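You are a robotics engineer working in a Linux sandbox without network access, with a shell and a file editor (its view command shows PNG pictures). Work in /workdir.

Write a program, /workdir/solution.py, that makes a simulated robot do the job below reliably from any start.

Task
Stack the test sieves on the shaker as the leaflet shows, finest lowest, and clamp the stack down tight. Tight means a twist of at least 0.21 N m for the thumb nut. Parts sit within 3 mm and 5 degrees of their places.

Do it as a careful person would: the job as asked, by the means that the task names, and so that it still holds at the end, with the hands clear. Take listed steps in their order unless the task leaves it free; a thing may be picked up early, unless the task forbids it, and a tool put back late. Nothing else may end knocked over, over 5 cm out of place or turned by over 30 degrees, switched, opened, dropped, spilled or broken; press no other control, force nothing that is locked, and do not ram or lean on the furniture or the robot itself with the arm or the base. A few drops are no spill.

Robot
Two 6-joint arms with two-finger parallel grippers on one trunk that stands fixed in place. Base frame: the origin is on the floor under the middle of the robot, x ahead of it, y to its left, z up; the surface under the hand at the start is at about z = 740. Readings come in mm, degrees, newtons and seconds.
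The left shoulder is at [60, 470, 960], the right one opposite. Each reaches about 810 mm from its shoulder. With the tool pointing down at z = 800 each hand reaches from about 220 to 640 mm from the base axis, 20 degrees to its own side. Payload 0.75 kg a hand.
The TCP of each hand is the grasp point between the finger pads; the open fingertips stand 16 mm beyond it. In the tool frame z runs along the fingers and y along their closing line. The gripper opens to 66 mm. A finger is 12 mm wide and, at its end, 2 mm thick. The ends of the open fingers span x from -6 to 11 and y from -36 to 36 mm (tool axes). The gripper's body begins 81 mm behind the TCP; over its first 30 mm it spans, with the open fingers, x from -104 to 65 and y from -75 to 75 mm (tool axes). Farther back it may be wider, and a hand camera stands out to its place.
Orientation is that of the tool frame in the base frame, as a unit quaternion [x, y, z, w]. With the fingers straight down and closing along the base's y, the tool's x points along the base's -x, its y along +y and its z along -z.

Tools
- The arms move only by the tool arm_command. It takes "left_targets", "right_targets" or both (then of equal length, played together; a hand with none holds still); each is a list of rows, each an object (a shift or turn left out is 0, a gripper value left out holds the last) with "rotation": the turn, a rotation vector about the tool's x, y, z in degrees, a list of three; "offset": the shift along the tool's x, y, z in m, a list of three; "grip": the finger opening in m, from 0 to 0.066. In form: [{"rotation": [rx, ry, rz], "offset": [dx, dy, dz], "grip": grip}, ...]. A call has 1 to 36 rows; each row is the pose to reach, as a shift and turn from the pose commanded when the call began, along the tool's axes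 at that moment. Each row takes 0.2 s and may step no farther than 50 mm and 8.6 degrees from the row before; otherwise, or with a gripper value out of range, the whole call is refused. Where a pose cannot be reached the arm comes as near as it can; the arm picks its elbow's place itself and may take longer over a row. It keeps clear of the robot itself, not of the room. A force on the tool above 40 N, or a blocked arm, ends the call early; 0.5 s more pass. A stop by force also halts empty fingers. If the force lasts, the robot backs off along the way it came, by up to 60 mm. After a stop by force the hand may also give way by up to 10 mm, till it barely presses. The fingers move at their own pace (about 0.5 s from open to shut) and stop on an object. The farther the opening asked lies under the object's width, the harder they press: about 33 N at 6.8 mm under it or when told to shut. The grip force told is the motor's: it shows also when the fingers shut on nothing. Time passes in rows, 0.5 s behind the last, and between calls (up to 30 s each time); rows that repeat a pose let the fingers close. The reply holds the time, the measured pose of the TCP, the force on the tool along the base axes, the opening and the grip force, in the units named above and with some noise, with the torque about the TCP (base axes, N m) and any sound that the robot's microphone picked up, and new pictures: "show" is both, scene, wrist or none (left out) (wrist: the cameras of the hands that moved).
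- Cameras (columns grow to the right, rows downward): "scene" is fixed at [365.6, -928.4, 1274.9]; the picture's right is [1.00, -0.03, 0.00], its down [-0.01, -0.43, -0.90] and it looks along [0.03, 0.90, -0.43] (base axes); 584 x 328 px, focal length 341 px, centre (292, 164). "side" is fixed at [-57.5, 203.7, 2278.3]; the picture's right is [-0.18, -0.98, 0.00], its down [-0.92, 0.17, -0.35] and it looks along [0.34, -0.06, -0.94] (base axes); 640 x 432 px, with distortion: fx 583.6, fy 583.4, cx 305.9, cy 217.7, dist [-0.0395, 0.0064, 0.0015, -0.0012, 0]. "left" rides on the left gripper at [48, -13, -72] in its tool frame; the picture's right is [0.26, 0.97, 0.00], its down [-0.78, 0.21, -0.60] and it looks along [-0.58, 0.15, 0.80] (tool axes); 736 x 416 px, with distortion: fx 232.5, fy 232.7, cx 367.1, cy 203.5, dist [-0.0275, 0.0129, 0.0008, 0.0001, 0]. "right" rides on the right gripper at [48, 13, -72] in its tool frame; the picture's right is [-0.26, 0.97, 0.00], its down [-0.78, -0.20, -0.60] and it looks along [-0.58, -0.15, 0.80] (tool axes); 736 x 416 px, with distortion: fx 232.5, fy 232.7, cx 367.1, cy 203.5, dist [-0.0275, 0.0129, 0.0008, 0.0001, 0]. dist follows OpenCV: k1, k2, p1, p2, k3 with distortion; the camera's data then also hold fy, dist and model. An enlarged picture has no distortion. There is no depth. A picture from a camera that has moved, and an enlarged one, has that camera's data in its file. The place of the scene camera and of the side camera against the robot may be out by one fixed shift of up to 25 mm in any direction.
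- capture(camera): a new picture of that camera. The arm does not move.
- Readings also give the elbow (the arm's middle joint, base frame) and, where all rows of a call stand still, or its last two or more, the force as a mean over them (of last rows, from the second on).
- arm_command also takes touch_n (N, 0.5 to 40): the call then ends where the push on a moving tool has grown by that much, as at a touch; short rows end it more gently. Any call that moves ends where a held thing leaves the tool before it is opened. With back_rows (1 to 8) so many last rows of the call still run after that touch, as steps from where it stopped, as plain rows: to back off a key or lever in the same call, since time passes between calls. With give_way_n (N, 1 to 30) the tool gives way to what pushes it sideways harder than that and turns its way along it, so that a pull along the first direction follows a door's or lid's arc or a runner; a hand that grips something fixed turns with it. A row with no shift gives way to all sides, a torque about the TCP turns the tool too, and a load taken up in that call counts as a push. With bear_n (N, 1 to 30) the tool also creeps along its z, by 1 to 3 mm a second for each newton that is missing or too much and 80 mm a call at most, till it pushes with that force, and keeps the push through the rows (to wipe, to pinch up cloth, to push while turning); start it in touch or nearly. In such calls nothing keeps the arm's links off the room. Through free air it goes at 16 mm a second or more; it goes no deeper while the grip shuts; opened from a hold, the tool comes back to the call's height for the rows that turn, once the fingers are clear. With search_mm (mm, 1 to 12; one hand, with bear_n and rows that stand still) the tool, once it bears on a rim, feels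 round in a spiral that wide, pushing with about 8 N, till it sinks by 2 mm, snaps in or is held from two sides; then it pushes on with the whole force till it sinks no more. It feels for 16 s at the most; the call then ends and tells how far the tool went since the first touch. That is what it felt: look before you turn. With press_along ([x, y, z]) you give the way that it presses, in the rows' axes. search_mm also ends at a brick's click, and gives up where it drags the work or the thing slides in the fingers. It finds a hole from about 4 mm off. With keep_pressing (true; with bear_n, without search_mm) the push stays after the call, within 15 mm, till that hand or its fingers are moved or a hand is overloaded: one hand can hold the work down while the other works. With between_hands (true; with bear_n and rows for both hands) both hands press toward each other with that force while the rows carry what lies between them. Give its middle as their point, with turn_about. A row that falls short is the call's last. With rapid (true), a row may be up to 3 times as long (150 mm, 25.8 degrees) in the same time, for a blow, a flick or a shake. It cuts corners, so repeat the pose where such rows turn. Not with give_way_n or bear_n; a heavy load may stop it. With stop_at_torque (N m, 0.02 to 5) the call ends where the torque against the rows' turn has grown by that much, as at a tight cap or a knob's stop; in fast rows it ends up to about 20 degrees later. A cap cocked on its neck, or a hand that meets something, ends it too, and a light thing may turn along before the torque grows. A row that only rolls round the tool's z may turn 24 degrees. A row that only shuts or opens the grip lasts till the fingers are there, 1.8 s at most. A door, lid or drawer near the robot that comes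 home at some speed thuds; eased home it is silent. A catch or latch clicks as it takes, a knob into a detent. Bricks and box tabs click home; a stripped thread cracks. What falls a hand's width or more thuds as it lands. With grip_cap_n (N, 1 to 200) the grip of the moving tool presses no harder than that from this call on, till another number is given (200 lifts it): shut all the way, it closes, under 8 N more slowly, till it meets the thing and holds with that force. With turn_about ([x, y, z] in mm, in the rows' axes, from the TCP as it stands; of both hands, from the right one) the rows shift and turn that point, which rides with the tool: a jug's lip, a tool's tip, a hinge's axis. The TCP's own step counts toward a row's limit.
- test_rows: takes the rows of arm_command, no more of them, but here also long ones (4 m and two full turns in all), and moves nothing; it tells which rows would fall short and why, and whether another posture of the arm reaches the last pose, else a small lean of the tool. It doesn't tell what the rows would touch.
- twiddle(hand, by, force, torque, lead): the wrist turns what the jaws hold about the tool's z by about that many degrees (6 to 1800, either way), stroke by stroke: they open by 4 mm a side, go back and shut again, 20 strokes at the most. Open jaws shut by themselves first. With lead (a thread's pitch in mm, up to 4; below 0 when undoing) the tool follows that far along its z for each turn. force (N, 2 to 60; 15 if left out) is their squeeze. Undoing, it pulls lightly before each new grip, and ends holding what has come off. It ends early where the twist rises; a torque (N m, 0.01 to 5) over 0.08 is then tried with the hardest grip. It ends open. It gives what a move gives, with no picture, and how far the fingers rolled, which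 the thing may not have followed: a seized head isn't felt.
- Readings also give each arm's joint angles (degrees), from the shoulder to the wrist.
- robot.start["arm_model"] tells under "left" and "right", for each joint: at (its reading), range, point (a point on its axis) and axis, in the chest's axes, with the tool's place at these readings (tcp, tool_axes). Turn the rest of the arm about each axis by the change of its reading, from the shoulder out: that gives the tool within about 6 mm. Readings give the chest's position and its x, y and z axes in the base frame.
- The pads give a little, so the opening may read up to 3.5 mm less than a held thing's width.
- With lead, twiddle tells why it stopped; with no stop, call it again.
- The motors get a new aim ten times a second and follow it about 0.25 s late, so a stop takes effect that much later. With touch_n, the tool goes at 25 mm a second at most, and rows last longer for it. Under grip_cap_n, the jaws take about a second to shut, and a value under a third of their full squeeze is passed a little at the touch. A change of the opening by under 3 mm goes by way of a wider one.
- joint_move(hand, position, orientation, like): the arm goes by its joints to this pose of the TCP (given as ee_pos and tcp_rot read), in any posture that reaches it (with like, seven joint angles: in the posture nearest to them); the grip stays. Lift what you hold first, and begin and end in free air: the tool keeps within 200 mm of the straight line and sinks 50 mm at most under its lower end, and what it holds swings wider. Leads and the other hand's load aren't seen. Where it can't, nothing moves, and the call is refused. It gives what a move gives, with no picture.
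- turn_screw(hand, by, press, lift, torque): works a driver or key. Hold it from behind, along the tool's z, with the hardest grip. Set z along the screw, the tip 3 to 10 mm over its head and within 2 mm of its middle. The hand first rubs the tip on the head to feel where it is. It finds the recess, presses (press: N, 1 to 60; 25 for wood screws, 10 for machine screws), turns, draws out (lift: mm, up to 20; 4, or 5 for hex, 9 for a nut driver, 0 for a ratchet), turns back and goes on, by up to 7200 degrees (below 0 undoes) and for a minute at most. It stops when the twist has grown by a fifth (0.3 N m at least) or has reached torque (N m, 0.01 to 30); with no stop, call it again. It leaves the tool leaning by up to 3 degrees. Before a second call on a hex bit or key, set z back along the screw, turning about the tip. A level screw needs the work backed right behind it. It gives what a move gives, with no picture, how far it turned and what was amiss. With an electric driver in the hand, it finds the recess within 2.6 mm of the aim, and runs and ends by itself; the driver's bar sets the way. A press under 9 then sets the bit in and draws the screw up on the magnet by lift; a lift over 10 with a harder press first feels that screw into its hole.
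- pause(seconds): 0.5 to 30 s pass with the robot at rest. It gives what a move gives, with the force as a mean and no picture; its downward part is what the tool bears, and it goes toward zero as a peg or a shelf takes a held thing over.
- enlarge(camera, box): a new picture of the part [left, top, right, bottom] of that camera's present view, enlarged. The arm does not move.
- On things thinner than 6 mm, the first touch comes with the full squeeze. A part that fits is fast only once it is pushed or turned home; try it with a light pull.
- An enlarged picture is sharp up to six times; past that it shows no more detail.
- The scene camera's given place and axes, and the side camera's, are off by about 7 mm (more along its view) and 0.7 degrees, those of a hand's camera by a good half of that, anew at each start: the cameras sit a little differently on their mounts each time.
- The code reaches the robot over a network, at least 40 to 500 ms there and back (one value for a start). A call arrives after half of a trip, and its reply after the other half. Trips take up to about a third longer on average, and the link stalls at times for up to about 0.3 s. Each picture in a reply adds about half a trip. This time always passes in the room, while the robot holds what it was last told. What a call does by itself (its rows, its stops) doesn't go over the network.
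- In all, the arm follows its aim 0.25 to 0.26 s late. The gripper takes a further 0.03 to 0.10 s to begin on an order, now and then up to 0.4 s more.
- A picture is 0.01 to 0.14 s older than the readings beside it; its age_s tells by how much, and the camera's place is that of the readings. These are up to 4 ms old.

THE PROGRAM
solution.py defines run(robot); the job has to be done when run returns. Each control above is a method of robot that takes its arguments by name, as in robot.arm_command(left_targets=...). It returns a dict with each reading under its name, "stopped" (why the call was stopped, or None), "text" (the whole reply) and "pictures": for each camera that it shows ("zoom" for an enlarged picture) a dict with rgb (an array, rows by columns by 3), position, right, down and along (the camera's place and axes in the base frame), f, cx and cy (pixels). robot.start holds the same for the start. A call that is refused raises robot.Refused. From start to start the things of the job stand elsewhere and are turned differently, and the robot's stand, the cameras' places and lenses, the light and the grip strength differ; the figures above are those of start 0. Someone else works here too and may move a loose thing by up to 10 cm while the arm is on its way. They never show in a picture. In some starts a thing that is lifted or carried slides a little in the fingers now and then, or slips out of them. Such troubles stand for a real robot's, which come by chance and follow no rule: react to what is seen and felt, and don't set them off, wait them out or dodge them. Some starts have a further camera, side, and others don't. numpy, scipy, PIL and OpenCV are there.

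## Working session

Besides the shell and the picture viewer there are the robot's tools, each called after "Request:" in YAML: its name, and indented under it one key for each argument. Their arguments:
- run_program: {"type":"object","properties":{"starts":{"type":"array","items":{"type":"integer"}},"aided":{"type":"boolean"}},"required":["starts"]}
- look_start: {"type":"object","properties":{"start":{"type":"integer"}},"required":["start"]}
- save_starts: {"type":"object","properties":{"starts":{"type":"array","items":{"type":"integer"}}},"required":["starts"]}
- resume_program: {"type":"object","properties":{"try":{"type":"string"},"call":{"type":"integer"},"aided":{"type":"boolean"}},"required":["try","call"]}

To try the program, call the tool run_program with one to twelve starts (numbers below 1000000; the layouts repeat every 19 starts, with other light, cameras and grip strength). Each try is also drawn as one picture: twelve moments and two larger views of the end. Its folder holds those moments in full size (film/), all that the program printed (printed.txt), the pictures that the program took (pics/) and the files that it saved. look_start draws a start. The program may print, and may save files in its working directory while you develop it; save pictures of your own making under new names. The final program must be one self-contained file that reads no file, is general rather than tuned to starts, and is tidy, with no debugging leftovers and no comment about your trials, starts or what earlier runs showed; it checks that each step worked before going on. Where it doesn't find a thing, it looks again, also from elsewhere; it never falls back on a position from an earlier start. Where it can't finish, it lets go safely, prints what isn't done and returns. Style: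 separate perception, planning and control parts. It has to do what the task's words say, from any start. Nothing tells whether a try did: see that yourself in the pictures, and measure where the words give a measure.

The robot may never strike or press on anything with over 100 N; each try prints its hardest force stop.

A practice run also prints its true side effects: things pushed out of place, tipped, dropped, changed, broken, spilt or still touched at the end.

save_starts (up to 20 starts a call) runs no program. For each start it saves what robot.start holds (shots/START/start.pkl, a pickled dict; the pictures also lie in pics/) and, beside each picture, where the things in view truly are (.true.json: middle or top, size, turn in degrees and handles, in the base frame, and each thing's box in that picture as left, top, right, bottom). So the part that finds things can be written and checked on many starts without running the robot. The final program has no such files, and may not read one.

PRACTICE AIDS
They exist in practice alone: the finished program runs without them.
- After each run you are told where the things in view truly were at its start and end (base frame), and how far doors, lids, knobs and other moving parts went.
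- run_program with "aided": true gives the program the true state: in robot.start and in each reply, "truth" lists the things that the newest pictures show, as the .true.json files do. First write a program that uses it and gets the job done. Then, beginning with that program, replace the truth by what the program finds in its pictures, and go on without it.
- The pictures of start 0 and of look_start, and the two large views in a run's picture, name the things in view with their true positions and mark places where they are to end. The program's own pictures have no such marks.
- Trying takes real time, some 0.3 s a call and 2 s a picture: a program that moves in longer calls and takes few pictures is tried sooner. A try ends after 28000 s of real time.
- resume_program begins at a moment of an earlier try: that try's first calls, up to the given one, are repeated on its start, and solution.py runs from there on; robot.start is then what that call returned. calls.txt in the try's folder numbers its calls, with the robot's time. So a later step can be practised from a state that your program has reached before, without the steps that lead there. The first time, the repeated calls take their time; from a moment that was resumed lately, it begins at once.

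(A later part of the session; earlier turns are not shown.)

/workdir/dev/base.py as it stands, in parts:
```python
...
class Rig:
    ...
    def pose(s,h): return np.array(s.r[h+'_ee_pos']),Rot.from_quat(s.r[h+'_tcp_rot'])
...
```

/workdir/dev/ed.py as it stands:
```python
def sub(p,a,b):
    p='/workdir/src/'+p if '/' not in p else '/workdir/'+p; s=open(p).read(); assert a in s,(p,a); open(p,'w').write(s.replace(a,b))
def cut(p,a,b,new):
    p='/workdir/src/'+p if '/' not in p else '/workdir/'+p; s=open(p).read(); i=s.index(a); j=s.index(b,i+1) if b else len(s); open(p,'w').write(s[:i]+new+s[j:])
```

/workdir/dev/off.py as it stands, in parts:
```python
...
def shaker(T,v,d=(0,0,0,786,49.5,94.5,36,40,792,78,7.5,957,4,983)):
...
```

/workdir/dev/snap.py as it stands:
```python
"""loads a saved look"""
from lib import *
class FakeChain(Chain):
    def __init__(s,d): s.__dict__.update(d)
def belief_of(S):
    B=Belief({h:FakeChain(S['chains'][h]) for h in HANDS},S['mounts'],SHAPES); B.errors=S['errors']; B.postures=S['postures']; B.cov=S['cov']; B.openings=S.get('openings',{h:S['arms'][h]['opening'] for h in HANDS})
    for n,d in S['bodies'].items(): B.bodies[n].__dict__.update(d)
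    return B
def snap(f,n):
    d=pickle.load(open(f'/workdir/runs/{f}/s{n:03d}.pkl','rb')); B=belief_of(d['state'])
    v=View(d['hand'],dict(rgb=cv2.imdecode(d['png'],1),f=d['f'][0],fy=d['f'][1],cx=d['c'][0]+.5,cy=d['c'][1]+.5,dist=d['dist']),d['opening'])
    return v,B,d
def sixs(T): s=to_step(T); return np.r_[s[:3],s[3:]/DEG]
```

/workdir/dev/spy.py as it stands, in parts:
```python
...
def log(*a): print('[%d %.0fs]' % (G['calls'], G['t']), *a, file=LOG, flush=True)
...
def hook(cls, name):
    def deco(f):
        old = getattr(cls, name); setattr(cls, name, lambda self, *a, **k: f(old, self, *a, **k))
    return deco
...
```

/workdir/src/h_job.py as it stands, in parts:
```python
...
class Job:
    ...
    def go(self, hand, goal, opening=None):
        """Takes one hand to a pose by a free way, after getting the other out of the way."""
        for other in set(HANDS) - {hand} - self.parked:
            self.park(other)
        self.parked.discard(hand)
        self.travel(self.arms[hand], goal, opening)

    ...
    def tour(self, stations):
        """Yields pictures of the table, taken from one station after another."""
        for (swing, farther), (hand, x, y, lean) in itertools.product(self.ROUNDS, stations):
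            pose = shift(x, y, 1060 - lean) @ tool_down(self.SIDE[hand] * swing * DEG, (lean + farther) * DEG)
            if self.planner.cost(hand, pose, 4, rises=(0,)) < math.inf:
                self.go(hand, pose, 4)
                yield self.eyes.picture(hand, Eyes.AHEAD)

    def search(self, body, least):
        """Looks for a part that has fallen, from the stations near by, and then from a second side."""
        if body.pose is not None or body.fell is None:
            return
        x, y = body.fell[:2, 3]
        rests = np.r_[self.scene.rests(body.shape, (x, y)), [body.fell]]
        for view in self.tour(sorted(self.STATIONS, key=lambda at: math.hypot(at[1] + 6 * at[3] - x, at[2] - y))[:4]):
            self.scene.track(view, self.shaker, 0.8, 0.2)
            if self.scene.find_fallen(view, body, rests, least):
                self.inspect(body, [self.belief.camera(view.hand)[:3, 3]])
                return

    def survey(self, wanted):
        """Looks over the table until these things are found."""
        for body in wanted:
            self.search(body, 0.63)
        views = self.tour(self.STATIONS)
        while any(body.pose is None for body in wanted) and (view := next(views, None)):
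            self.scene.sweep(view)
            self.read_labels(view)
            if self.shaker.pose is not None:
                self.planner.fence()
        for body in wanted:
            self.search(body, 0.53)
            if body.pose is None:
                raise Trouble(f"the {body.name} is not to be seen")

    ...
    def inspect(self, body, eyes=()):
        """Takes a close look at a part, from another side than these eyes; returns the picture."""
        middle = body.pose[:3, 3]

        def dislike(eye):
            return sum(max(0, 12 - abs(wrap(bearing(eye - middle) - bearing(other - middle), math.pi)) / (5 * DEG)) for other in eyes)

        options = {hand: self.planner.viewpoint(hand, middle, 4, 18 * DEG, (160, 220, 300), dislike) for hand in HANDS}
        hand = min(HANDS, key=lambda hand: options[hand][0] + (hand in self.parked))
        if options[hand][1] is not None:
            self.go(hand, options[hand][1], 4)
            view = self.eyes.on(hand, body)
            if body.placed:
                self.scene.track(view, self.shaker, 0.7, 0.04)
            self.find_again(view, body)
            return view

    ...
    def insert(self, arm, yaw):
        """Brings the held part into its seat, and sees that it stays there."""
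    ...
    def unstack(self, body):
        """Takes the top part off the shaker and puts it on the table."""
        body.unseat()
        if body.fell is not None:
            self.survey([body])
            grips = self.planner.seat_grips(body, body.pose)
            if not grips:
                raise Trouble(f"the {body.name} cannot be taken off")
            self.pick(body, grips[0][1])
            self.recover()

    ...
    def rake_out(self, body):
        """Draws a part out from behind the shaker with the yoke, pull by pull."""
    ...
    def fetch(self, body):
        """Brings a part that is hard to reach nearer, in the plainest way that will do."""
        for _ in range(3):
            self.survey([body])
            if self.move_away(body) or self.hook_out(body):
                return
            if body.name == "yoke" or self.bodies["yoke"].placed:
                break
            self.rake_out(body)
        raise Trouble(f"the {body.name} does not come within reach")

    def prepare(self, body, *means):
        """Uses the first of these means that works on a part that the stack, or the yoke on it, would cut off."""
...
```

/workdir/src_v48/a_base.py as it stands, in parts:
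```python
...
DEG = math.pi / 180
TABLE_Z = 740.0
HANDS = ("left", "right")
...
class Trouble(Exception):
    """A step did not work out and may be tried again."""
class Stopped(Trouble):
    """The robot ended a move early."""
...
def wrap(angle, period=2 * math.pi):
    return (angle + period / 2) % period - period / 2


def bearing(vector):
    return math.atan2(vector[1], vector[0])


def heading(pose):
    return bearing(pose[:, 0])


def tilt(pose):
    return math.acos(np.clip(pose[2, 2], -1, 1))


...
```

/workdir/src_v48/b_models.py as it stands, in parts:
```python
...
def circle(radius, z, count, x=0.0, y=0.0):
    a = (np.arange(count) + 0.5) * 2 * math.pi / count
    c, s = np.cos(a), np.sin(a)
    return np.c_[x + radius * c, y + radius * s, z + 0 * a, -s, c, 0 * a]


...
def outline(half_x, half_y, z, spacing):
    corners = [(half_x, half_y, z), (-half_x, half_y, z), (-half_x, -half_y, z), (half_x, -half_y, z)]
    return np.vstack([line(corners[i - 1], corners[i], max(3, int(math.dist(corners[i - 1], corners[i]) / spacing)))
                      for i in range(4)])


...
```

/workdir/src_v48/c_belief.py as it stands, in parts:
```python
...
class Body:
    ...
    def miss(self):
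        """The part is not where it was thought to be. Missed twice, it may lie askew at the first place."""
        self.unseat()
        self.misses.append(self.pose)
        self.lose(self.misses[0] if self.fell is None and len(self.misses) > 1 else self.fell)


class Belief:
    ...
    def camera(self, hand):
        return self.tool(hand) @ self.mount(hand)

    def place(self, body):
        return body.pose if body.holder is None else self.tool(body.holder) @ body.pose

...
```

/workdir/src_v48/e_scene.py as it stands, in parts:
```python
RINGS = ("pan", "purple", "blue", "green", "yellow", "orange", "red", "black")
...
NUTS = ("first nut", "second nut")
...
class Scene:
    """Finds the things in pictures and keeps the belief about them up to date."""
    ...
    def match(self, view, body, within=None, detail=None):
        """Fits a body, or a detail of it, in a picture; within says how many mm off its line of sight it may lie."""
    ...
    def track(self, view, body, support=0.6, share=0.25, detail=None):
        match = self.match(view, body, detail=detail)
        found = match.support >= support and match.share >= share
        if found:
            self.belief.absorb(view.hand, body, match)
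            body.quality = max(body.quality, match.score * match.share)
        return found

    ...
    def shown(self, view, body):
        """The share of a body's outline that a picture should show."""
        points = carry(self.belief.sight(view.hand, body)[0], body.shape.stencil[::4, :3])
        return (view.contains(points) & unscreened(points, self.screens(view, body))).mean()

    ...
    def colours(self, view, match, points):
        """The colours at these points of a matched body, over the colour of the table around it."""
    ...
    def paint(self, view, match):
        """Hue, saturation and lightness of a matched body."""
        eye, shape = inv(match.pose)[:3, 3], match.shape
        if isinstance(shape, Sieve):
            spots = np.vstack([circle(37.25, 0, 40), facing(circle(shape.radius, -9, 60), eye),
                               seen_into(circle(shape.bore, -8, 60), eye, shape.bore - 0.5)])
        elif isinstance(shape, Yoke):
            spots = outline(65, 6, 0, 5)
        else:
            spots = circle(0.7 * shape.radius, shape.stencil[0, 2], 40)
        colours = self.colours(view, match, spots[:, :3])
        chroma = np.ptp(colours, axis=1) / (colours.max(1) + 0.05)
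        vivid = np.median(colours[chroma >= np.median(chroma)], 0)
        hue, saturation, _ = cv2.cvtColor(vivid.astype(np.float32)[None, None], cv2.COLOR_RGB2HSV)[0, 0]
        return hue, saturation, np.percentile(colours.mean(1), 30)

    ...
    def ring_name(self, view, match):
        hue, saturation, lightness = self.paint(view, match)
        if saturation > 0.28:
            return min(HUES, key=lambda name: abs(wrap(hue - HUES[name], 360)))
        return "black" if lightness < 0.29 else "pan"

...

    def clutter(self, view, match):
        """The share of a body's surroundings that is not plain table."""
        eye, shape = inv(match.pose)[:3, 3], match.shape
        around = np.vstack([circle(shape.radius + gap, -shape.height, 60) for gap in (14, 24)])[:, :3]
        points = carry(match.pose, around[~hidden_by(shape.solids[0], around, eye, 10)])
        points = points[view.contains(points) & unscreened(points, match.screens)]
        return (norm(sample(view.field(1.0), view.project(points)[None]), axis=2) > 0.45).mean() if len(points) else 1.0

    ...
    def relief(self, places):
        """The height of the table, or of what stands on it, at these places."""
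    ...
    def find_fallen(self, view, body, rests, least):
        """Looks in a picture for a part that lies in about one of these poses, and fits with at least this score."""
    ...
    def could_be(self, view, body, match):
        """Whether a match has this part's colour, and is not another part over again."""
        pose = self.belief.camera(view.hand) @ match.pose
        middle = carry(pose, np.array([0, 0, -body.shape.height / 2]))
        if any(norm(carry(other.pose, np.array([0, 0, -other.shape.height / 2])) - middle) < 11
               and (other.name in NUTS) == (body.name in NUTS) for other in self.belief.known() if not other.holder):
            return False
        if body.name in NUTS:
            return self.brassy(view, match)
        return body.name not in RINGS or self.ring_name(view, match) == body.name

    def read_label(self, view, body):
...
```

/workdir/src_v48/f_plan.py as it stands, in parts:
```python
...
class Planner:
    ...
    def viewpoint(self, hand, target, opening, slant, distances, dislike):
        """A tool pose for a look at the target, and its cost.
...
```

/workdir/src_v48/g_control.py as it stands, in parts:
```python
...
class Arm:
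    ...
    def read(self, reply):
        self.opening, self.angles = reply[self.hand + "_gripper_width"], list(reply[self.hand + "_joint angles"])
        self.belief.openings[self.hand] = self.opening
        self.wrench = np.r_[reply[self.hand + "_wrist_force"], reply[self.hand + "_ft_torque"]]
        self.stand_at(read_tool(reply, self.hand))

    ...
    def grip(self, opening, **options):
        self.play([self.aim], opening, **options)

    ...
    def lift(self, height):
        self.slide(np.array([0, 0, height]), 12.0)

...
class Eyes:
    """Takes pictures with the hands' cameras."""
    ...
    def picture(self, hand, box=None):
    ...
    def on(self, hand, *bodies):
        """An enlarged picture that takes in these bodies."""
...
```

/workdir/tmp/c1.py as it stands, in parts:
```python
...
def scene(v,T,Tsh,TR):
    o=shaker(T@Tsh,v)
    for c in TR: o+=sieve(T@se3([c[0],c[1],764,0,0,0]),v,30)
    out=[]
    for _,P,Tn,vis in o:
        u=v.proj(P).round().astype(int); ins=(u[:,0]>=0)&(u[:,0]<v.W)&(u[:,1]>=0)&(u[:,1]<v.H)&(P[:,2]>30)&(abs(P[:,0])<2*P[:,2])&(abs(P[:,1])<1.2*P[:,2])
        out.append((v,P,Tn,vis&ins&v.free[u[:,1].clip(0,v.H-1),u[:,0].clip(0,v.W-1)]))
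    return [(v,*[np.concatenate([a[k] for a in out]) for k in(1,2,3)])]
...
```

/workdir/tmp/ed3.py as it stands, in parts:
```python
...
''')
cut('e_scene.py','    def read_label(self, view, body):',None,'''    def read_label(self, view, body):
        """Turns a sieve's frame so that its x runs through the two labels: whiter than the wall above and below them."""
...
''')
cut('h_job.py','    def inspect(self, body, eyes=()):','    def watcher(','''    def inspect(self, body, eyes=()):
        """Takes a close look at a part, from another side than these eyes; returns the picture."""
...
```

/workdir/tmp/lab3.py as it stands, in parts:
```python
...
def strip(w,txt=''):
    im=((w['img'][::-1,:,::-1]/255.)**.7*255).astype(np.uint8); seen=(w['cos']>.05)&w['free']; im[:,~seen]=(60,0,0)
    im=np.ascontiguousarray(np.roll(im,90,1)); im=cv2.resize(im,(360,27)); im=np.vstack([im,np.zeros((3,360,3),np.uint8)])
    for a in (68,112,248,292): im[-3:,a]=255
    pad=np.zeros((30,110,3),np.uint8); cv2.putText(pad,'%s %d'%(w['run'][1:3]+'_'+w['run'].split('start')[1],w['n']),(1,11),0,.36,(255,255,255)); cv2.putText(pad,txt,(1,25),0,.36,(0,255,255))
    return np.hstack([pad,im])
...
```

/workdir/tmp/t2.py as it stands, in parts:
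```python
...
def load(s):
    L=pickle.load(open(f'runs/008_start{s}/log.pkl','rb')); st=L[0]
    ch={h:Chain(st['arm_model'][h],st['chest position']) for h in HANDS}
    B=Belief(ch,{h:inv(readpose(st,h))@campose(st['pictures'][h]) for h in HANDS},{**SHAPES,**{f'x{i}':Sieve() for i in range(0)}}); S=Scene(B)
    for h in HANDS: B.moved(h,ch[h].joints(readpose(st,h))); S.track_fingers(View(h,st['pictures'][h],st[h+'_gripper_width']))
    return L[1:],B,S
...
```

```bash
cd /workdir; cat > tmp/fp.py <<'E'
"""false finds of a fallen part near the shaker, in station views"""
import sys; sys.path.insert(0,'/workdir/dev')
from snap import *
import re,time
name=sys.argv[1]; tot=0; ims=[]
for f in sorted(glob.glob('/workdir/runs/04[567]_*')):
    f=f.split('/')[-1]
    L=open('/workdir/runs/'+f+'/log.txt').read()
    ns=[int(m) for m in re.findall(r' look (\d+) \w+ \[160 +0 576 235\]',L)]
    rests=None
    for n in [n for n in ns if n in (2,3) or n>12]:
        v,B,d=snap(f,n); sc=Scene(B); b=B.bodies[name]; sh=B.bodies['shaker']
        if sh.pose is None or sc.shown(v,sh)<.3: continue
        if not sc.track(v,sh,.8,.2): continue
        true=b.pose; b.pose=None; b.holder=None; b.sightings=[]
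        rests=sc.rests(b.shape,sh.pose[:2,3]); tot+=1
        if sc.find_fallen(v,b,rests,.53):
            if true is not None and norm(true[:3,3]-b.pose[:3,3])<20: continue
            m=sc.match(v,b); l=(inv(sh.pose)@b.pose)
            print(f,n,np.round(l[:3,3]),'yaw %.0f tilt %.0f sc %.2f sh %.2f'%(heading(l)/DEG,tilt(l)/DEG,m.score,m.share),'paint',np.round(sc.paint(v,m),2),flush=True)
print(tot)
E
(timeout 550 python tmp/fp.py yoke > tmp/fp_yoke.txt 2>&1 &  timeout 550 python tmp/fp.py cover > tmp/fp_cover.txt 2>&1; wait); cat tmp/fp_yoke.txt; echo; cat tmp/fp_cover.txt
```

```text
045_start115 13 [51.  4. 14.] yaw 90 tilt 19 sc 0.64 sh 0.57 paint [43.61  0.06  1.24]
045_start115 103 [-65.  -1.  18.] yaw 93 tilt 16 sc 0.64 sh 0.82 paint [45.08  0.05  0.82]
045_start116 2 [-70.  -3.  12.] yaw 90 tilt 4 sc 0.55 sh 1.00 paint [24.6   0.06  1.25]
045_start116 3 [-71.  48.  13.] yaw 95 tilt 13 sc 0.57 sh 0.80 paint [33.29  0.08  1.2 ]
045_start116 45 [-63.  -4.  10.] yaw 91 tilt 6 sc 0.60 sh 1.00 paint [32.31  0.07  1.19]
045_start116 46 [-70.  20.  16.] yaw 87 tilt 10 sc 0.60 sh 0.74 paint [24.97  0.07  1.11]
045_start117 13 [204. 111. -29.] yaw 82 tilt 23 sc 0.73 sh 0.78 paint [38.81  0.15  0.64]
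045_start117 14 [-71.   4.  12.] yaw 91 tilt 11 sc 0.65 sh 0.96 paint [25.78  0.01  1.06]
045_start119 3 [-70.  56.  12.] yaw 94 tilt 10 sc 0.55 sh 0.68 paint [31.69  0.07  1.2 ]
045_start120 23 [-67.   2.  20.] yaw 91 tilt 7 sc 0.59 sh 1.00 paint [67.01  0.04  1.01]
045_start121 3 [  2. 119.  16.] yaw 172 tilt 24 sc 0.60 sh 0.67 paint [34.27  0.11  1.04]
045_start121 91 [-64.  -1.  10.] yaw 90 tilt 2 sc 0.54 sh 1.00 paint [32.07  0.07  0.7 ]
045_start123 3 [  2. 117.  13.] yaw 171 tilt 24 sc 0.63 sh 0.68 paint [34.44  0.09  1.03]
045_start123 38 [-65.   2.  10.] yaw 90 tilt 2 sc 0.59 sh 1.00 paint [26.71  0.07  0.88]
045_start123 117 [-65.  -1.  10.] yaw 90 tilt 7 sc 0.59 sh 1.00 paint [24.52  0.07  0.73]
046_start125 126 [  -2. -121.   16.] yaw 7 tilt 17 sc 0.59 sh 0.74 paint [33.9   0.06  0.65]
046_start126 14 [48.  3. 12.] yaw 93 tilt 19 sc 0.63 sh 0.86 paint [31.16  0.07  1.26]
046_start127 13 [ 52. -12.   8.] yaw 91 tilt 18 sc 0.58 sh 0.91 paint [32.28  0.07  1.22]
046_start127 14 [-70. -10.  14.] yaw 91 tilt 3 sc 0.57 sh 0.98 paint [30.88  0.07  0.95]
046_start128 2 [-71.   2.   8.] yaw 88 tilt 14 sc 0.65 sh 0.81 paint [30.16  0.07  1.22]
046_start128 3 [-70.  19.  15.] yaw 91 tilt 5 sc 0.60 sh 0.83 paint [50.86  0.07  1.11]
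047_start115 45 [-63.   2.   7.] yaw 90 tilt 4 sc 0.58 sh 1.00 paint [38.92  0.08  0.93]
047_start122 75 [-63.  -6.   8.] yaw 91 tilt 7 sc 0.59 sh 0.99 paint [44.68  0.09  0.84]
047_start126 14 [-71. -19.  12.] yaw 90 tilt 12 sc 0.70 sh 0.72 paint [233.92   0.03   1.06]
047_start127 13 [ 52. -12.   9.] yaw 90 tilt 18 sc 0.58 sh 0.91 paint [25.17  0.07  1.22]
047_start127 14 [-72.   3.  18.] yaw 89 tilt 4 sc 0.61 sh 1.00 paint [40.63  0.05  1.04]
27

045_start116 2 [-144. -190.  -23.] yaw 1 tilt 4 sc 0.56 sh 1.00 paint [344.33   0.03   0.73]
045_start116 3 [-7. 10. 35.] yaw 1 tilt 2 sc 0.55 sh 1.00 paint [229.6    0.07   0.38]
045_start117 13 [ 81. 131.   1.] yaw -26 tilt 66 sc 0.57 sh 0.79 paint [40.93  0.49  0.63]
045_start119 3 [-149.  184.    0.] yaw 3 tilt 40 sc 0.54 sh 1.00 paint [27.32  0.04  0.61]
045_start120 23 [ 0. -1. 60.] yaw 0 tilt 1 sc 0.61 sh 0.75 paint [0. 0. 0.]
045_start123 38 [ 1. -0. 96.] yaw 0 tilt 1 sc 0.63 sh 0.93 paint [0. 0. 0.]
046_start126 14 [ -8. 164.   4.] yaw -1 tilt 9 sc 0.59 sh 1.00 paint [45.22  0.56  0.59]
046_start127 13 [ 83. 168.   3.] yaw -0 tilt 6 sc 0.56 sh 1.00 paint [46.9   0.93  0.33]
046_start128 2 [-164.   18.  -20.] yaw -0 tilt 3 sc 0.57 sh 1.00 paint [356.67   0.04   0.79]
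046_start128 3 [-3.  1. 28.] yaw -1 tilt 2 sc 0.53 sh 0.68 paint [215.34   0.03   0.77]
047_start122 75 [ -1.   2. 177.] yaw -0 tilt 6 sc 0.60 sh 0.56 paint [38.59  0.04  0.6 ]
047_start126 14 [ -7. 165.   3.] yaw -0 tilt 7 sc 0.60 sh 1.00 paint [45.01  0.57  0.59]
047_start127 13 [ 83. 169.   3.] yaw -0 tilt 6 sc 0.54 sh 1.00 paint [45.54  0.94  0.34]
27
```

```bash
cd /workdir; cat > tmp/fp2.py <<'E'
"""darkness of false and true yoke matches"""
import sys; sys.path.insert(0,'/workdir/dev')
from snap import *
import re
def feat(sc,v,m):
    c=sc.colours(v,m,np.r_[outline(85,8,0,5),outline(80,3,0,5)][:,:3]).mean(1)
    return np.percentile(c,(30,50,70,85))
if sys.argv[1]=='false':
    for l in open('/workdir/tmp/fp_yoke.txt'):
        if 'start' not in l: continue
        f,n=l.split()[:2]; v,B,d=snap(f,int(n)); sc=Scene(B); b=B.bodies['yoke']; sh=B.bodies['shaker']
        sc.track(v,sh,.8,.2); true=b.pose; b.pose=None; b.holder=None; b.sightings=[]
        seen=[]; old=sc.could_be
        def cb(view,body,m):
            p=B.camera(v.hand)@m.pose
            if old(view,body,m) and (true is None or norm(p[:3,3]-true[:3,3])>20): seen.append((m.score,*feat(sc,v,m)))
            return False
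        sc.could_be=cb; sc.find_fallen(v,b,sc.rests(b.shape,sh.pose[:2,3]),.53)
        for s in seen: print(f,n,np.round(s,2),flush=True)
else:
    out=[]
    for f in sorted(glob.glob('/workdir/runs/04[4567]_*')):
        n=None; ns=[]
        for l in open(f+'/log.txt'):
            m=re.search(r' look (\d+)',l)
            if m: n=int(m.group(1))
            m=re.search(r'track yoke OK sup \S+ sh (\S+)',l)
            if m and float(m.group(1))>.55: ns.append(n)
        for n in ns:
            v,B,d=snap(f.split('/')[-1],n); sc=Scene(B); b=B.bodies['yoke']
            if b.pose is None or b.holder: continue
            s=B.camera(v.hand)[:3,3]-b.pose[:3,3]
            if s[2]<.45*norm(s): continue
            m=sc.match(v,b)
            if m.support>.7: out.append((*feat(sc,v,m),b.pose[2,3],norm(s)))
    A=np.array(out); np.set_printoptions(precision=2,suppress=True)
    for k in (A[:,4]<800,A[:,4]>=800,(A[:,4]>=800)&(A[:,5]>150)): print(k.sum()); print(np.percentile(A[k,:4],[5,50,80,90,95,99,100],axis=0).T)
E
(timeout 550 python tmp/fp2.py false > tmp/a.txt 2>&1 & timeout 550 python tmp/fp2.py true > tmp/b.txt 2>&1; wait); sort -t'[' -k2 tmp/a.txt | awk '{print}' | python -c "
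import sys,numpy as np
R=[(l.split()[:2],np.array(l.split('[')[1].strip(']\n ').split(),float)) for l in sys.stdin if '[' in l]
A=np.array([r[1] for r in R]); print(len(A)); np.set_printoptions(precision=2,suppress=True)
print(np.percentile(A[:,1:],[0,5,10,25,50],axis=0).T)
for r in sorted(R,key=lambda r:r[1][4])[:8]: print(r)
"; cat tmp/b.txt
```

```text
89
[[0.1  0.27 0.3  0.8  1.1 ]
 [0.1  0.4  0.47 0.94 1.16]
 [0.11 0.45 0.6  1.1  1.24]
 [0.12 0.63 1.   1.2  1.27]]
(['045_start121', '91'], array([0.55, 0.1 , 0.1 , 0.11, 0.12]))
(['045_start121', '3'], array([0.54, 0.24, 0.34, 0.38, 0.41]))
(['045_start123', '3'], array([0.54, 0.35, 0.41, 0.44, 0.45]))
(['045_start116', '46'], array([0.61, 0.3 , 0.37, 0.42, 0.46]))
(['045_start120', '23'], array([0.54, 0.28, 0.42, 0.55, 0.6 ]))
(['047_start122', '75'], array([0.56, 0.29, 0.54, 0.61, 0.67]))
(['045_start117', '13'], array([0.53, 0.29, 0.52, 0.65, 0.84]))
(['046_start128', '3'], array([0.54, 0.29, 0.39, 0.45, 0.93]))
218
[[0.26 0.4  0.47 0.51 0.6  0.65 0.7 ]
 [0.34 0.47 0.54 0.59 0.62 0.67 0.72]
 [0.37 0.5  0.58 0.63 0.66 0.72 0.74]
 [0.41 0.53 0.64 0.67 0.71 0.74 0.79]]
118
[[0.27 0.47 0.53 0.55 0.58 0.68 0.8 ]
 [0.39 0.51 0.59 0.6  0.67 0.74 0.95]
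 [0.4  0.53 0.62 0.65 0.71 0.8  1.11]
 [0.41 0.55 0.65 0.7  0.73 0.87 1.19]]
69
[[0.29 0.46 0.54 0.57 0.59 0.73 0.8 ]
 [0.37 0.51 0.6  0.65 0.68 0.82 0.95]
 [0.4  0.55 0.64 0.69 0.75 0.91 1.11]
 [0.4  0.57 0.65 0.72 0.8  0.99 1.19]]
```

```bash
cd /workdir; diff -rq src src_v48; python - <<'E'
import sys; sys.path.insert(0,'/workdir/dev')
from ed import *
sub('e_scene.py','''        elif isinstance(shape, Yoke):
            spots = outline(65, 6, 0, 5)
''','')
sub('e_scene.py','''        return body.name not in RINGS or self.ring_name(view, match) == body.name
''','''        if body.name == "yoke":
            return self.dark(view, match)
        return self.ring_name(view, match) in (("pan", "black") if body.name == "cover" else (body.name,))
''')
sub('e_scene.py','''    def clutter(self, view, match):
''','''    def dark(self, view, match):
        """Whether a matched yoke is darker than the table all along its top."""
        top = np.r_[outline(85, 8, 0, 5), outline(80, 3, 0, 5)][:, :3]
        return np.percentile(self.colours(view, match, top).mean(1), 85) < 0.92

    def clutter(self, view, match):
''')
cut('h_job.py','    def search(self, body, least):','    def survey(self, wanted):','''    def face(self, target, distances, eyes=()):
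        """Brings a hand to where it sees a point, from another side than these eyes; returns that hand, if one can."""
        def dislike(eye):
            return sum(max(0, 12 - abs(wrap(bearing(eye - target) - bearing(other - target), math.pi)) / (5 * DEG)) for other in eyes)

        options = {hand: self.planner.viewpoint(hand, target, 4, 18 * DEG, distances, dislike) for hand in HANDS}
        hand = min(HANDS, key=lambda hand: options[hand][0] + (hand in self.parked))
        if options[hand][1] is not None:
            self.go(hand, options[hand][1], 4)
            return hand

    def views_of(self, x, y):
        """Yields pictures of a place: one of what stands there, if that is tall, and then from the stations near by."""
        top = self.scene.relief(circle(30, 0, 8, x, y)[:, :2]).max()
        if top > TABLE_Z + 80 and (hand := self.face(np.array([x, y, top]), (220, 300, 160))):
            yield self.eyes.picture(hand, Eyes.AHEAD)
        yield from self.tour(sorted(self.STATIONS, key=lambda at: math.hypot(at[1] + 6 * at[3] - x, at[2] - y))[:4])

    def search(self, body, least):
        """Looks for a part that has fallen, and then at it from a second side."""
        if body.pose is not None or body.fell is None:
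            return
        rests = np.r_[self.scene.rests(body.shape, body.fell[:2, 3]), [body.fell]]
        for view in self.views_of(*body.fell[:2, 3]):
            self.scene.track(view, self.shaker, 0.8, 0.2)
            if self.scene.find_fallen(view, body, rests, least):
                self.inspect(body, [self.belief.camera(view.hand)[:3, 3]])
                return

''')
cut('h_job.py','''        middle = body.pose[:3, 3]

        def dislike''','''            view = self.eyes.on(hand, body)
            if body.placed''','''        if hand := self.face(body.pose[:3, 3], (160, 220, 300), eyes):
''')
sub('h_job.py','''            if not grips:
                raise Trouble(f"the {body.name} cannot be taken off")
''','''            if not grips:
                body.miss()
                raise Trouble(f"the {body.name} cannot be taken off")
''')
sub('h_job.py','''            self.rake_out(body)
        raise Trouble(f"the {body.name} does not come within reach")
''','''            self.rake_out(body)
        body.miss()
        raise Trouble(f"the {body.name} does not come within reach")
''')
E
diff src_v48/h_job.py src/h_job.py; cat dev/ed.py
```

```text
52a53,70
>     def face(self, target, distances, eyes=()):
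>         """Brings a hand to where it sees a point, from another side than these eyes; returns that hand, if one can."""
>         def dislike(eye):
>             return sum(max(0, 12 - abs(wrap(bearing(eye - target) - bearing(other - target), math.pi)) / (5 * DEG)) for other in eyes)
> 
>         options = {hand: self.planner.viewpoint(hand, target, 4, 18 * DEG, distances, dislike) for hand in HANDS}
>         hand = min(HANDS, key=lambda hand: options[hand][0] + (hand in self.parked))
>         if options[hand][1] is not None:
>             self.go(hand, options[hand][1], 4)
>             return hand
> 
>     def views_of(self, x, y):
>         """Yields pictures of a place: one of what stands there, if that is tall, and then from the stations near by."""
>         top = self.scene.relief(circle(30, 0, 8, x, y)[:, :2]).max()
>         if top > TABLE_Z + 80 and (hand := self.face(np.array([x, y, top]), (220, 300, 160))):
>             yield self.eyes.picture(hand, Eyes.AHEAD)
>         yield from self.tour(sorted(self.STATIONS, key=lambda at: math.hypot(at[1] + 6 * at[3] - x, at[2] - y))[:4])
> 
54c72
<         """Looks for a part that has fallen, from the stations near by, and then from a second side."""
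---
>         """Looks for a part that has fallen, and then at it from a second side."""
57,59c75,76
<         x, y = body.fell[:2, 3]
<         rests = np.r_[self.scene.rests(body.shape, (x, y)), [body.fell]]
<         for view in self.tour(sorted(self.STATIONS, key=lambda at: math.hypot(at[1] + 6 * at[3] - x, at[2] - y))[:4]):
---
>         rests = np.r_[self.scene.rests(body.shape, body.fell[:2, 3]), [body.fell]]
>         for view in self.views_of(*body.fell[:2, 3]):
88,96c105
<         middle = body.pose[:3, 3]
< 
<         def dislike(eye):
<             return sum(max(0, 12 - abs(wrap(bearing(eye - middle) - bearing(other - middle), math.pi)) / (5 * DEG)) for other in eyes)
< 
<         options = {hand: self.planner.viewpoint(hand, middle, 4, 18 * DEG, (160, 220, 300), dislike) for hand in HANDS}
<         hand = min(HANDS, key=lambda hand: options[hand][0] + (hand in self.parked))
<         if options[hand][1] is not None:
<             self.go(hand, options[hand][1], 4)
---
>         if hand := self.face(body.pose[:3, 3], (160, 220, 300), eyes):
372a382
>                 body.miss()
478a489
>         body.miss()
def sub(p,a,b):
    p='/workdir/src/'+p if '/' not in p else '/workdir/'+p; s=open(p).read(); assert a in s,(p,a); open(p,'w').write(s.replace(a,b))
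def cut(p,a,b,new):
    p='/workdir/src/'+p if '/' not in p else '/workdir/'+p; s=open(p).read(); i=s.index(a); j=s.index(b,i+1) if b else len(s); open(p,'w').write(s[:i]+new+s[j:])
```

```bash
cd /workdir; python - <<'E'
import sys; sys.path.insert(0,'/workdir/dev')
from ed import *
sub('h_job.py','circle(30, 0, 8, x, y)','circle(30, 0, 24, x, y)')
E
for f in runs/04[56]_*; do echo -n "${f##*start}: "; grep -m1 "adopt shaker" $f/log.txt | sed 's/.*shaker//' | cut -c1-24; done | paste - - - -
cat > dev/t_top.py <<'E'
def let_slip(self, arm):
    G.setdefault('drops', []).append(arm.load.name)
    arm.grip(arm.load.shape.opening); self.robot.pause(seconds=1); arm.lift(20); arm.grip(0)
    log('DROP', arm.load.name, 'from', (inv(self.shaker.pose) @ self.belief.place(arm.load))[:3, 3])
    raise Stopped('injected')
@hook(Job, 'line_up')
def _(old, self, arm, watcher, goal):
    rng = G.setdefault('rng', np.random.default_rng(int(abs(self.robot.start['left_ee_pos'][0]) * 100)))
    chosen = G.setdefault('chosen', [RINGS[rng.integers(2, 8)], ('cover', NUTS[1])[rng.integers(2)]])
    if arm.load.name in chosen and arm.load.name not in G.get('drops', []): let_slip(self, arm)
    return old(self, arm, watcher, goal)
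@hook(Job, 'drift')
def _(old, self):
    r = old(self); G['drifts'] = G.get('drifts', 0) + 1
    return 9 if G['drifts'] == 1 else r
@hook(Job, 'pick')
def _(old, self, body, *a):
    old(self, body, *a)
    if body.name == 'yoke' and G.get('drifts') and 'yoke' not in G.get('drops', []): let_slip(self, self.arms[body.holder])
E
python dev/build.py spy.py t_top.py
```

```text
114:  [506.62  99.72 785.5 ] 	115:  [490.14  44.26 785.5 ] 	116:  [491.76 178.97 785.5 ] 	117:  [492.32  36.19 785.5 ] 
118:  [497.91  46.89 785.5 ] 	119:  [485.37 132.4  785.5 ] 	120:  [491.65  41.73 785.5 ] 	121:  [492.26  94.5  785.5 ] 
122:  [489.75  38.11 785.5 ] 	123:  [486.18  82.73 785.5 ] 	124:  [594.96 141.91 785.5 ] 	125:  [498.8   37.31 785.5 ] 
126:  [484.22  35.82 785.5 ] 	127:  [545.74  47.57 785.5 ] 	128:  [532.01 197.04 785.5 ] 	129:  [535.16  82.49 785.5 ] 
130:  [498.55  44.39 785.5 ] 	131:  [547.67  93.27 785.5 ] 	132:  [544.43  42.59 785.5 ] 	
2535 lines
```

Request:
run_program:
  starts: [1003,124,128,132,116,131]

```text
start 1003: the program ran to its end; ended at 854 s after 649 calls; force stops 1, the hardest at 47 N; side effects: none; picture: runs/049_start1003/film.png
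truly, at the start (base frame, mm): catch pan middle [599.0, 447.0, 752.0], turned -92.0 degrees; test sieve middle [382.0, 156.0, 752.0], turned 10.0 degrees; test sieve middle [391.0, 22.0, 752.0], turned -29.0 degrees; test sieve middle [458.0, -104.0, 752.0], turned -110.0 degrees; test sieve middle [666.0, 270.0, 752.0], turned -115.0 degrees; test sieve middle [387.0, -219.0, 752.0], turned 165.0 degrees; test sieve middle [449.0, 394.0, 752.0], turned -96.0 degrees; test sieve middle [644.0, -53.0, 752.0], turned 82.0 degrees; sieve cover middle [432.0, 520.0, 753.0], turned 168.0 degrees; clamp yoke middle [558.0, -303.0, 747.0], turned -179.0 degrees; thumb nut middle [351.0, 279.0, 749.0], turned -171.0 degrees; thumb nut middle [531.0, 289.0, 749.0], turned 177.0 degrees
truly, at the end (base frame, mm): catch pan middle [539.0, 90.0, 798.0], turned -1.0 degrees; test sieve middle [539.0, 89.0, 816.0], turned 88.0 degrees; test sieve middle [539.0, 89.0, 834.0], turned 90.0 degrees; test sieve middle [539.0, 89.0, 852.0], turned -92.0 degrees; test sieve middle [539.0, 89.0, 870.0], turned -91.0 degrees; test sieve middle [539.0, 90.0, 887.0], turned -91.0 degrees; test sieve middle [539.0, 90.0, 905.0], turned 92.0 degrees; test sieve middle [539.0, 91.0, 923.0], turned 86.0 degrees; sieve cover middle [400.0, 107.0, 753.0], turned 71.0 degrees; clamp yoke middle [352.0, 153.0, 747.0], turned -112.0 degrees; thumb nut middle [351.0, 279.0, 749.0], turned -171.0 degrees; thumb nut middle [531.0, 289.0, 749.0], turned 177.0 degrees
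Trying again: injected.
Trying again: injected.
Trying again: injected.
Trying again: something lies under the yoke.
Trying again: the left arm stopped: stopped (left hand): the force on the tool passed its limit at 47 N (the readings are from after the stop); the commanded pose is now the measured one.
Trying again: the left arm stopped: stopped in row 9 (left hand): the held thing left the tool; the commanded pose is now the measured one.
Trying again: something lies under the yoke.
Trying again: something lies under the yoke.
Trying again: something lies under the yoke.
Not finished: something lies under the yoke. Left: yoke not in place, first nut not in place, second nut not in place, first nut not tight, second nut not tight.
Trying again: something lies under the yoke.
Trying again: something lies under the yoke.

start 124: the program ran to its end; ended at 1115 s after 789 calls; force stops 0; side effects: sieve nut1 on the floor; picture: runs/049_start124/film.png
truly, at the start (base frame, mm): catch pan middle [644.0, 410.0, 752.0], turned 136.0 degrees; test sieve middle [450.0, -28.0, 752.0], turned 115.0 degrees; test sieve middle [409.0, 328.0, 752.0], turned -160.0 degrees; test sieve middle [703.0, -299.0, 752.0], turned 156.0 degrees; test sieve middle [523.0, 417.0, 752.0], turned -179.0 degrees; test sieve middle [421.0, -162.0, 752.0], turned -101.0 degrees; test sieve middle [480.0, 529.0, 752.0], turned -164.0 degrees; test sieve middle [607.0, -106.0, 752.0], turned -157.0 degrees; sieve cover middle [635.0, 580.0, 753.0], turned 161.0 degrees; clamp yoke middle [519.0, -386.0, 747.0], turned -23.0 degrees; thumb nut middle [480.0, 171.0, 749.0], turned -104.0 degrees; thumb nut middle [437.0, 110.0, 749.0], turned 9.0 degrees
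truly, at the end (base frame, mm): catch pan middle [589.0, 140.0, 798.0], turned 92.0 degrees; test sieve middle [590.0, 140.0, 816.0], turned 88.0 degrees; test sieve middle [591.0, 140.0, 834.0], turned -89.0 degrees; test sieve middle [590.0, 141.0, 852.0], turned -91.0 degrees; test sieve middle [590.0, 140.0, 870.0], turned 91.0 degrees; test sieve middle [589.0, 140.0, 887.0], turned -90.0 degrees; test sieve middle [590.0, 140.0, 905.0], turned 87.0 degrees; test sieve middle [589.0, 140.0, 923.0], turned -90.0 degrees; sieve cover middle [589.0, 140.0, 943.0], turned 117.0 degrees; clamp yoke middle [590.0, 140.0, 965.0], turned -90.0 degrees; thumb nut middle [590.0, 62.0, 988.0], turned 162.0 degrees; thumb nut middle [1967.0, -3316.0, 16.0], turned 113.0 degrees
Trying again: injected.
Trying again: injected.
Trying again: injected.
Trying again: the left arm stopped: stopped (left hand): the held thing left the tool; the commanded pose is now the measured one.
Trying again: the left arm stopped: stopped (left hand): the held thing left the tool; the commanded pose is now the measured one.
Trying again: the left arm stopped: stopped in row 5 (left hand): the held thing left the tool; the commanded pose is now the measured one.
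Trying again: the left arm stopped: stopped (left hand): the held thing left the tool; the commanded pose is now the measured one.
Trying again: the left arm stopped: stopped (left hand): the held thing left the tool; the commanded pose is now the measured one.
Trying again: the left arm stopped: stopped (left hand): the held thing left the tool; the commanded pose is now the measured one.
Not finished: the left arm stopped: stopped (left hand): the held thing left the tool; the commanded pose is now the measured one. Left: first nut not in place, second nut not in place, first nut not tight, second nut not tight.

start 128: the program ran to its end; ended at 1685 s after 944 calls; force stops 0; side effects: none; picture: runs/049_start128/film.png
truly, at the start (base frame, mm): catch pan middle [480.0, 534.0, 752.0], turned 91.0 degrees; test sieve middle [444.0, -18.0, 752.0], turned -98.0 degrees; test sieve middle [375.0, 203.0, 752.0], turned 171.0 degrees; test sieve middle [614.0, -85.0, 752.0], turned -81.0 degrees; test sieve middle [602.0, 431.0, 752.0], turned -158.0 degrees; test sieve middle [486.0, -149.0, 752.0], turned 125.0 degrees; test sieve middle [368.0, 539.0, 752.0], turned 21.0 degrees; test sieve middle [678.0, 84.0, 752.0], turned -11.0 degrees; sieve cover middle [596.0, 640.0, 753.0], turned 30.0 degrees; clamp yoke middle [464.0, -265.0, 747.0], turned 13.0 degrees; thumb nut middle [408.0, 90.0, 749.0], turned 112.0 degrees; thumb nut middle [443.0, 347.0, 749.0], turned -160.0 degrees
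truly, at the end (base frame, mm): catch pan middle [541.0, 190.0, 798.0], turned 1.0 degrees; test sieve middle [541.0, 190.0, 816.0], turned -90.0 degrees; test sieve middle [541.0, 190.0, 834.0], turned 91.0 degrees; test sieve middle [541.0, 190.0, 852.0], turned 92.0 degrees; test sieve middle [542.0, 191.0, 870.0], turned 92.0 degrees; test sieve middle [542.0, 191.0, 887.0], turned 90.0 degrees; test sieve middle [541.0, 190.0, 905.0], turned -88.0 degrees; test sieve middle [541.0, 190.0, 923.0], turned 92.0 degrees; sieve cover middle [541.0, 190.0, 943.0], turned -119.0 degrees; clamp yoke middle [540.0, 189.0, 965.0], turned 90.0 degrees; thumb nut middle [540.0, 112.0, 981.0], turned -13.0 degrees; thumb nut middle [540.0, 268.0, 981.0], turned -167.0 degrees
Trying again: no free way for the arm.
Trying again: injected.
Trying again: injected.
Trying again: the cover does not sit in its place.
Trying again: the right arm stopped: stopped in row 8 (right hand): the held thing left the tool; the commanded pose is now the measured one.
Trying again: injected.
Trying again: the cover is not where it was.
Trying again: the left arm stopped: stopped in row 9 (left hand): the held thing left the tool; the commanded pose is now the measured one.
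The sieves are stacked and clamped; the nuts bore 0.52 and 0.54 N m.

start 132: the program ran to its end; ended at 1434 s after 840 calls; force stops 0; side effects: none; picture: runs/049_start132/film.png
truly, at the start (base frame, mm): catch pan middle [477.0, 316.0, 752.0], turned -119.0 degrees; test sieve middle [393.0, -102.0, 752.0], turned 134.0 degrees; test sieve middle [394.0, 195.0, 752.0], turned -25.0 degrees; test sieve middle [638.0, -221.0, 752.0], turned 57.0 degrees; test sieve middle [629.0, 249.0, 752.0], turned -88.0 degrees; test sieve middle [481.0, -247.0, 752.0], turned -73.0 degrees; test sieve middle [362.0, 388.0, 752.0], turned 96.0 degrees; test sieve middle [517.0, -128.0, 752.0], turned 27.0 degrees; sieve cover middle [524.0, 487.0, 753.0], turned 44.0 degrees; clamp yoke middle [607.0, -403.0, 747.0], turned -179.0 degrees; thumb nut middle [420.0, 5.0, 749.0], turned -109.0 degrees; thumb nut middle [362.0, 41.0, 749.0], turned 159.0 degrees
truly, at the end (base frame, mm): catch pan middle [539.0, 40.0, 798.0], turned 119.0 degrees; test sieve middle [539.0, 40.0, 816.0], turned 88.0 degrees; test sieve middle [540.0, 40.0, 834.0], turned -92.0 degrees; test sieve middle [540.0, 41.0, 852.0], turned 88.0 degrees; test sieve middle [541.0, 40.0, 870.0], turned -92.0 degrees; test sieve middle [540.0, 40.0, 887.0], turned -88.0 degrees; test sieve middle [540.0, 40.0, 905.0], turned -91.0 degrees; test sieve middle [539.0, 39.0, 923.0], turned 92.0 degrees; sieve cover middle [540.0, 39.0, 943.0], turned -129.0 degrees; clamp yoke middle [539.0, 40.0, 965.0], turned 90.0 degrees; thumb nut middle [540.0, -38.0, 981.0], turned -75.0 degrees; thumb nut middle [540.0, 118.0, 981.0], turned 117.0 degrees
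Trying again: injected.
Trying again: injected.
Trying again: the left arm stopped: stopped in row 7 (left hand): the held thing left the tool; the commanded pose is now the measured one.
Trying again: injected.
The sieves are stacked and clamped; the nuts bore 0.43 and 0.53 N m.

start 116: the program ran to its end; ended at 1594 s after 830 calls; force stops 1, the hardest at 46 N; side effects: none; picture: runs/049_start116/film.png
truly, at the start (base frame, mm): catch pan middle [529.0, 548.0, 752.0], turned -15.0 degrees; test sieve middle [345.0, 2.0, 752.0], turned -102.0 degrees; test sieve middle [447.0, 427.0, 752.0], turned 150.0 degrees; test sieve middle [556.0, -125.0, 752.0], turned -99.0 degrees; test sieve middle [589.0, 408.0, 752.0], turned 153.0 degrees; test sieve middle [352.0, -109.0, 752.0], turned -99.0 degrees; test sieve middle [404.0, 563.0, 752.0], turned 121.0 degrees; test sieve middle [463.0, -1.0, 752.0], turned 2.0 degrees; sieve cover middle [578.0, 681.0, 753.0], turned 101.0 degrees; clamp yoke middle [413.0, -274.0, 747.0], turned 69.0 degrees; thumb nut middle [315.0, 209.0, 749.0], turned 157.0 degrees; thumb nut middle [307.0, 305.0, 749.0], turned 69.0 degrees
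truly, at the end (base frame, mm): catch pan middle [491.0, 190.0, 798.0], turned -152.0 degrees; test sieve middle [491.0, 190.0, 816.0], turned -89.0 degrees; test sieve middle [491.0, 190.0, 834.0], turned 90.0 degrees; test sieve middle [491.0, 191.0, 852.0], turned -87.0 degrees; test sieve middle [491.0, 191.0, 870.0], turned 93.0 degrees; test sieve middle [491.0, 191.0, 887.0], turned -89.0 degrees; test sieve middle [491.0, 192.0, 905.0], turned 89.0 degrees; test sieve middle [491.0, 191.0, 923.0], turned 89.0 degrees; sieve cover middle [491.0, 191.0, 943.0], turned 27.0 degrees; clamp yoke middle [490.0, 189.0, 965.0], turned 90.0 degrees; thumb nut middle [490.0, 112.0, 981.0], turned 71.0 degrees; thumb nut middle [490.0, 268.0, 981.0], turned 51.0 degrees
Trying again: the left arm stopped: stopped (left hand): the force on the tool passed its limit at 46 N (the readings are from after the stop); the commanded pose is now the measured one.
Trying again: injected.
Trying again: injected.
Trying again: injected.
The sieves are stacked and clamped; the nuts bore 0.47 and 0.47 N m.

start 131: the program ran to its end; ended at 2220 s after 1107 calls; force stops 0; side effects: none; picture: runs/049_start131/film.png
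truly, at the start (base frame, mm): catch pan middle [628.0, 411.0, 752.0], turned 117.0 degrees; test sieve middle [462.0, -100.0, 752.0], turned 54.0 degrees; test sieve middle [432.0, 264.0, 752.0], turned 132.0 degrees; test sieve middle [616.0, -191.0, 752.0], turned 90.0 degrees; test sieve middle [586.0, 294.0, 752.0], turned 159.0 degrees; test sieve middle [447.0, -246.0, 752.0], turned -62.0 degrees; test sieve middle [485.0, 427.0, 752.0], turned 9.0 degrees; test sieve middle [667.0, -60.0, 752.0], turned -151.0 degrees; sieve cover middle [555.0, 577.0, 753.0], turned -109.0 degrees; clamp yoke middle [573.0, -353.0, 747.0], turned -171.0 degrees; thumb nut middle [429.0, 165.0, 749.0], turned 20.0 degrees; thumb nut middle [666.0, 78.0, 749.0], turned -79.0 degrees
truly, at the end (base frame, mm): catch pan middle [540.0, 91.0, 798.0], turned 58.0 degrees; test sieve middle [540.0, 90.0, 816.0], turned 90.0 degrees; test sieve middle [540.0, 90.0, 834.0], turned -91.0 degrees; test sieve middle [540.0, 91.0, 852.0], turned -90.0 degrees; test sieve middle [540.0, 90.0, 870.0], turned -91.0 degrees; test sieve middle [540.0, 91.0, 887.0], turned -88.0 degrees; test sieve middle [539.0, 91.0, 905.0], turned -89.0 degrees; test sieve middle [539.0, 91.0, 923.0], turned -89.0 degrees; sieve cover middle [539.0, 91.0, 943.0], turned -140.0 degrees; clamp yoke middle [540.0, 90.0, 965.0], turned -90.0 degrees; thumb nut middle [540.0, 168.0, 981.0], turned -35.0 degrees; thumb nut middle [540.0, 12.0, 981.0], turned 8.0 degrees
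Trying again: injected.
Trying again: injected.
Trying again: injected.
Trying again: the yoke is not where it was.
Trying again: the yoke cannot be taken off.
Trying again: the yoke cannot be taken off.
The sieves are stacked and clamped; the nuts bore 0.36 and 0.43 N m.
```

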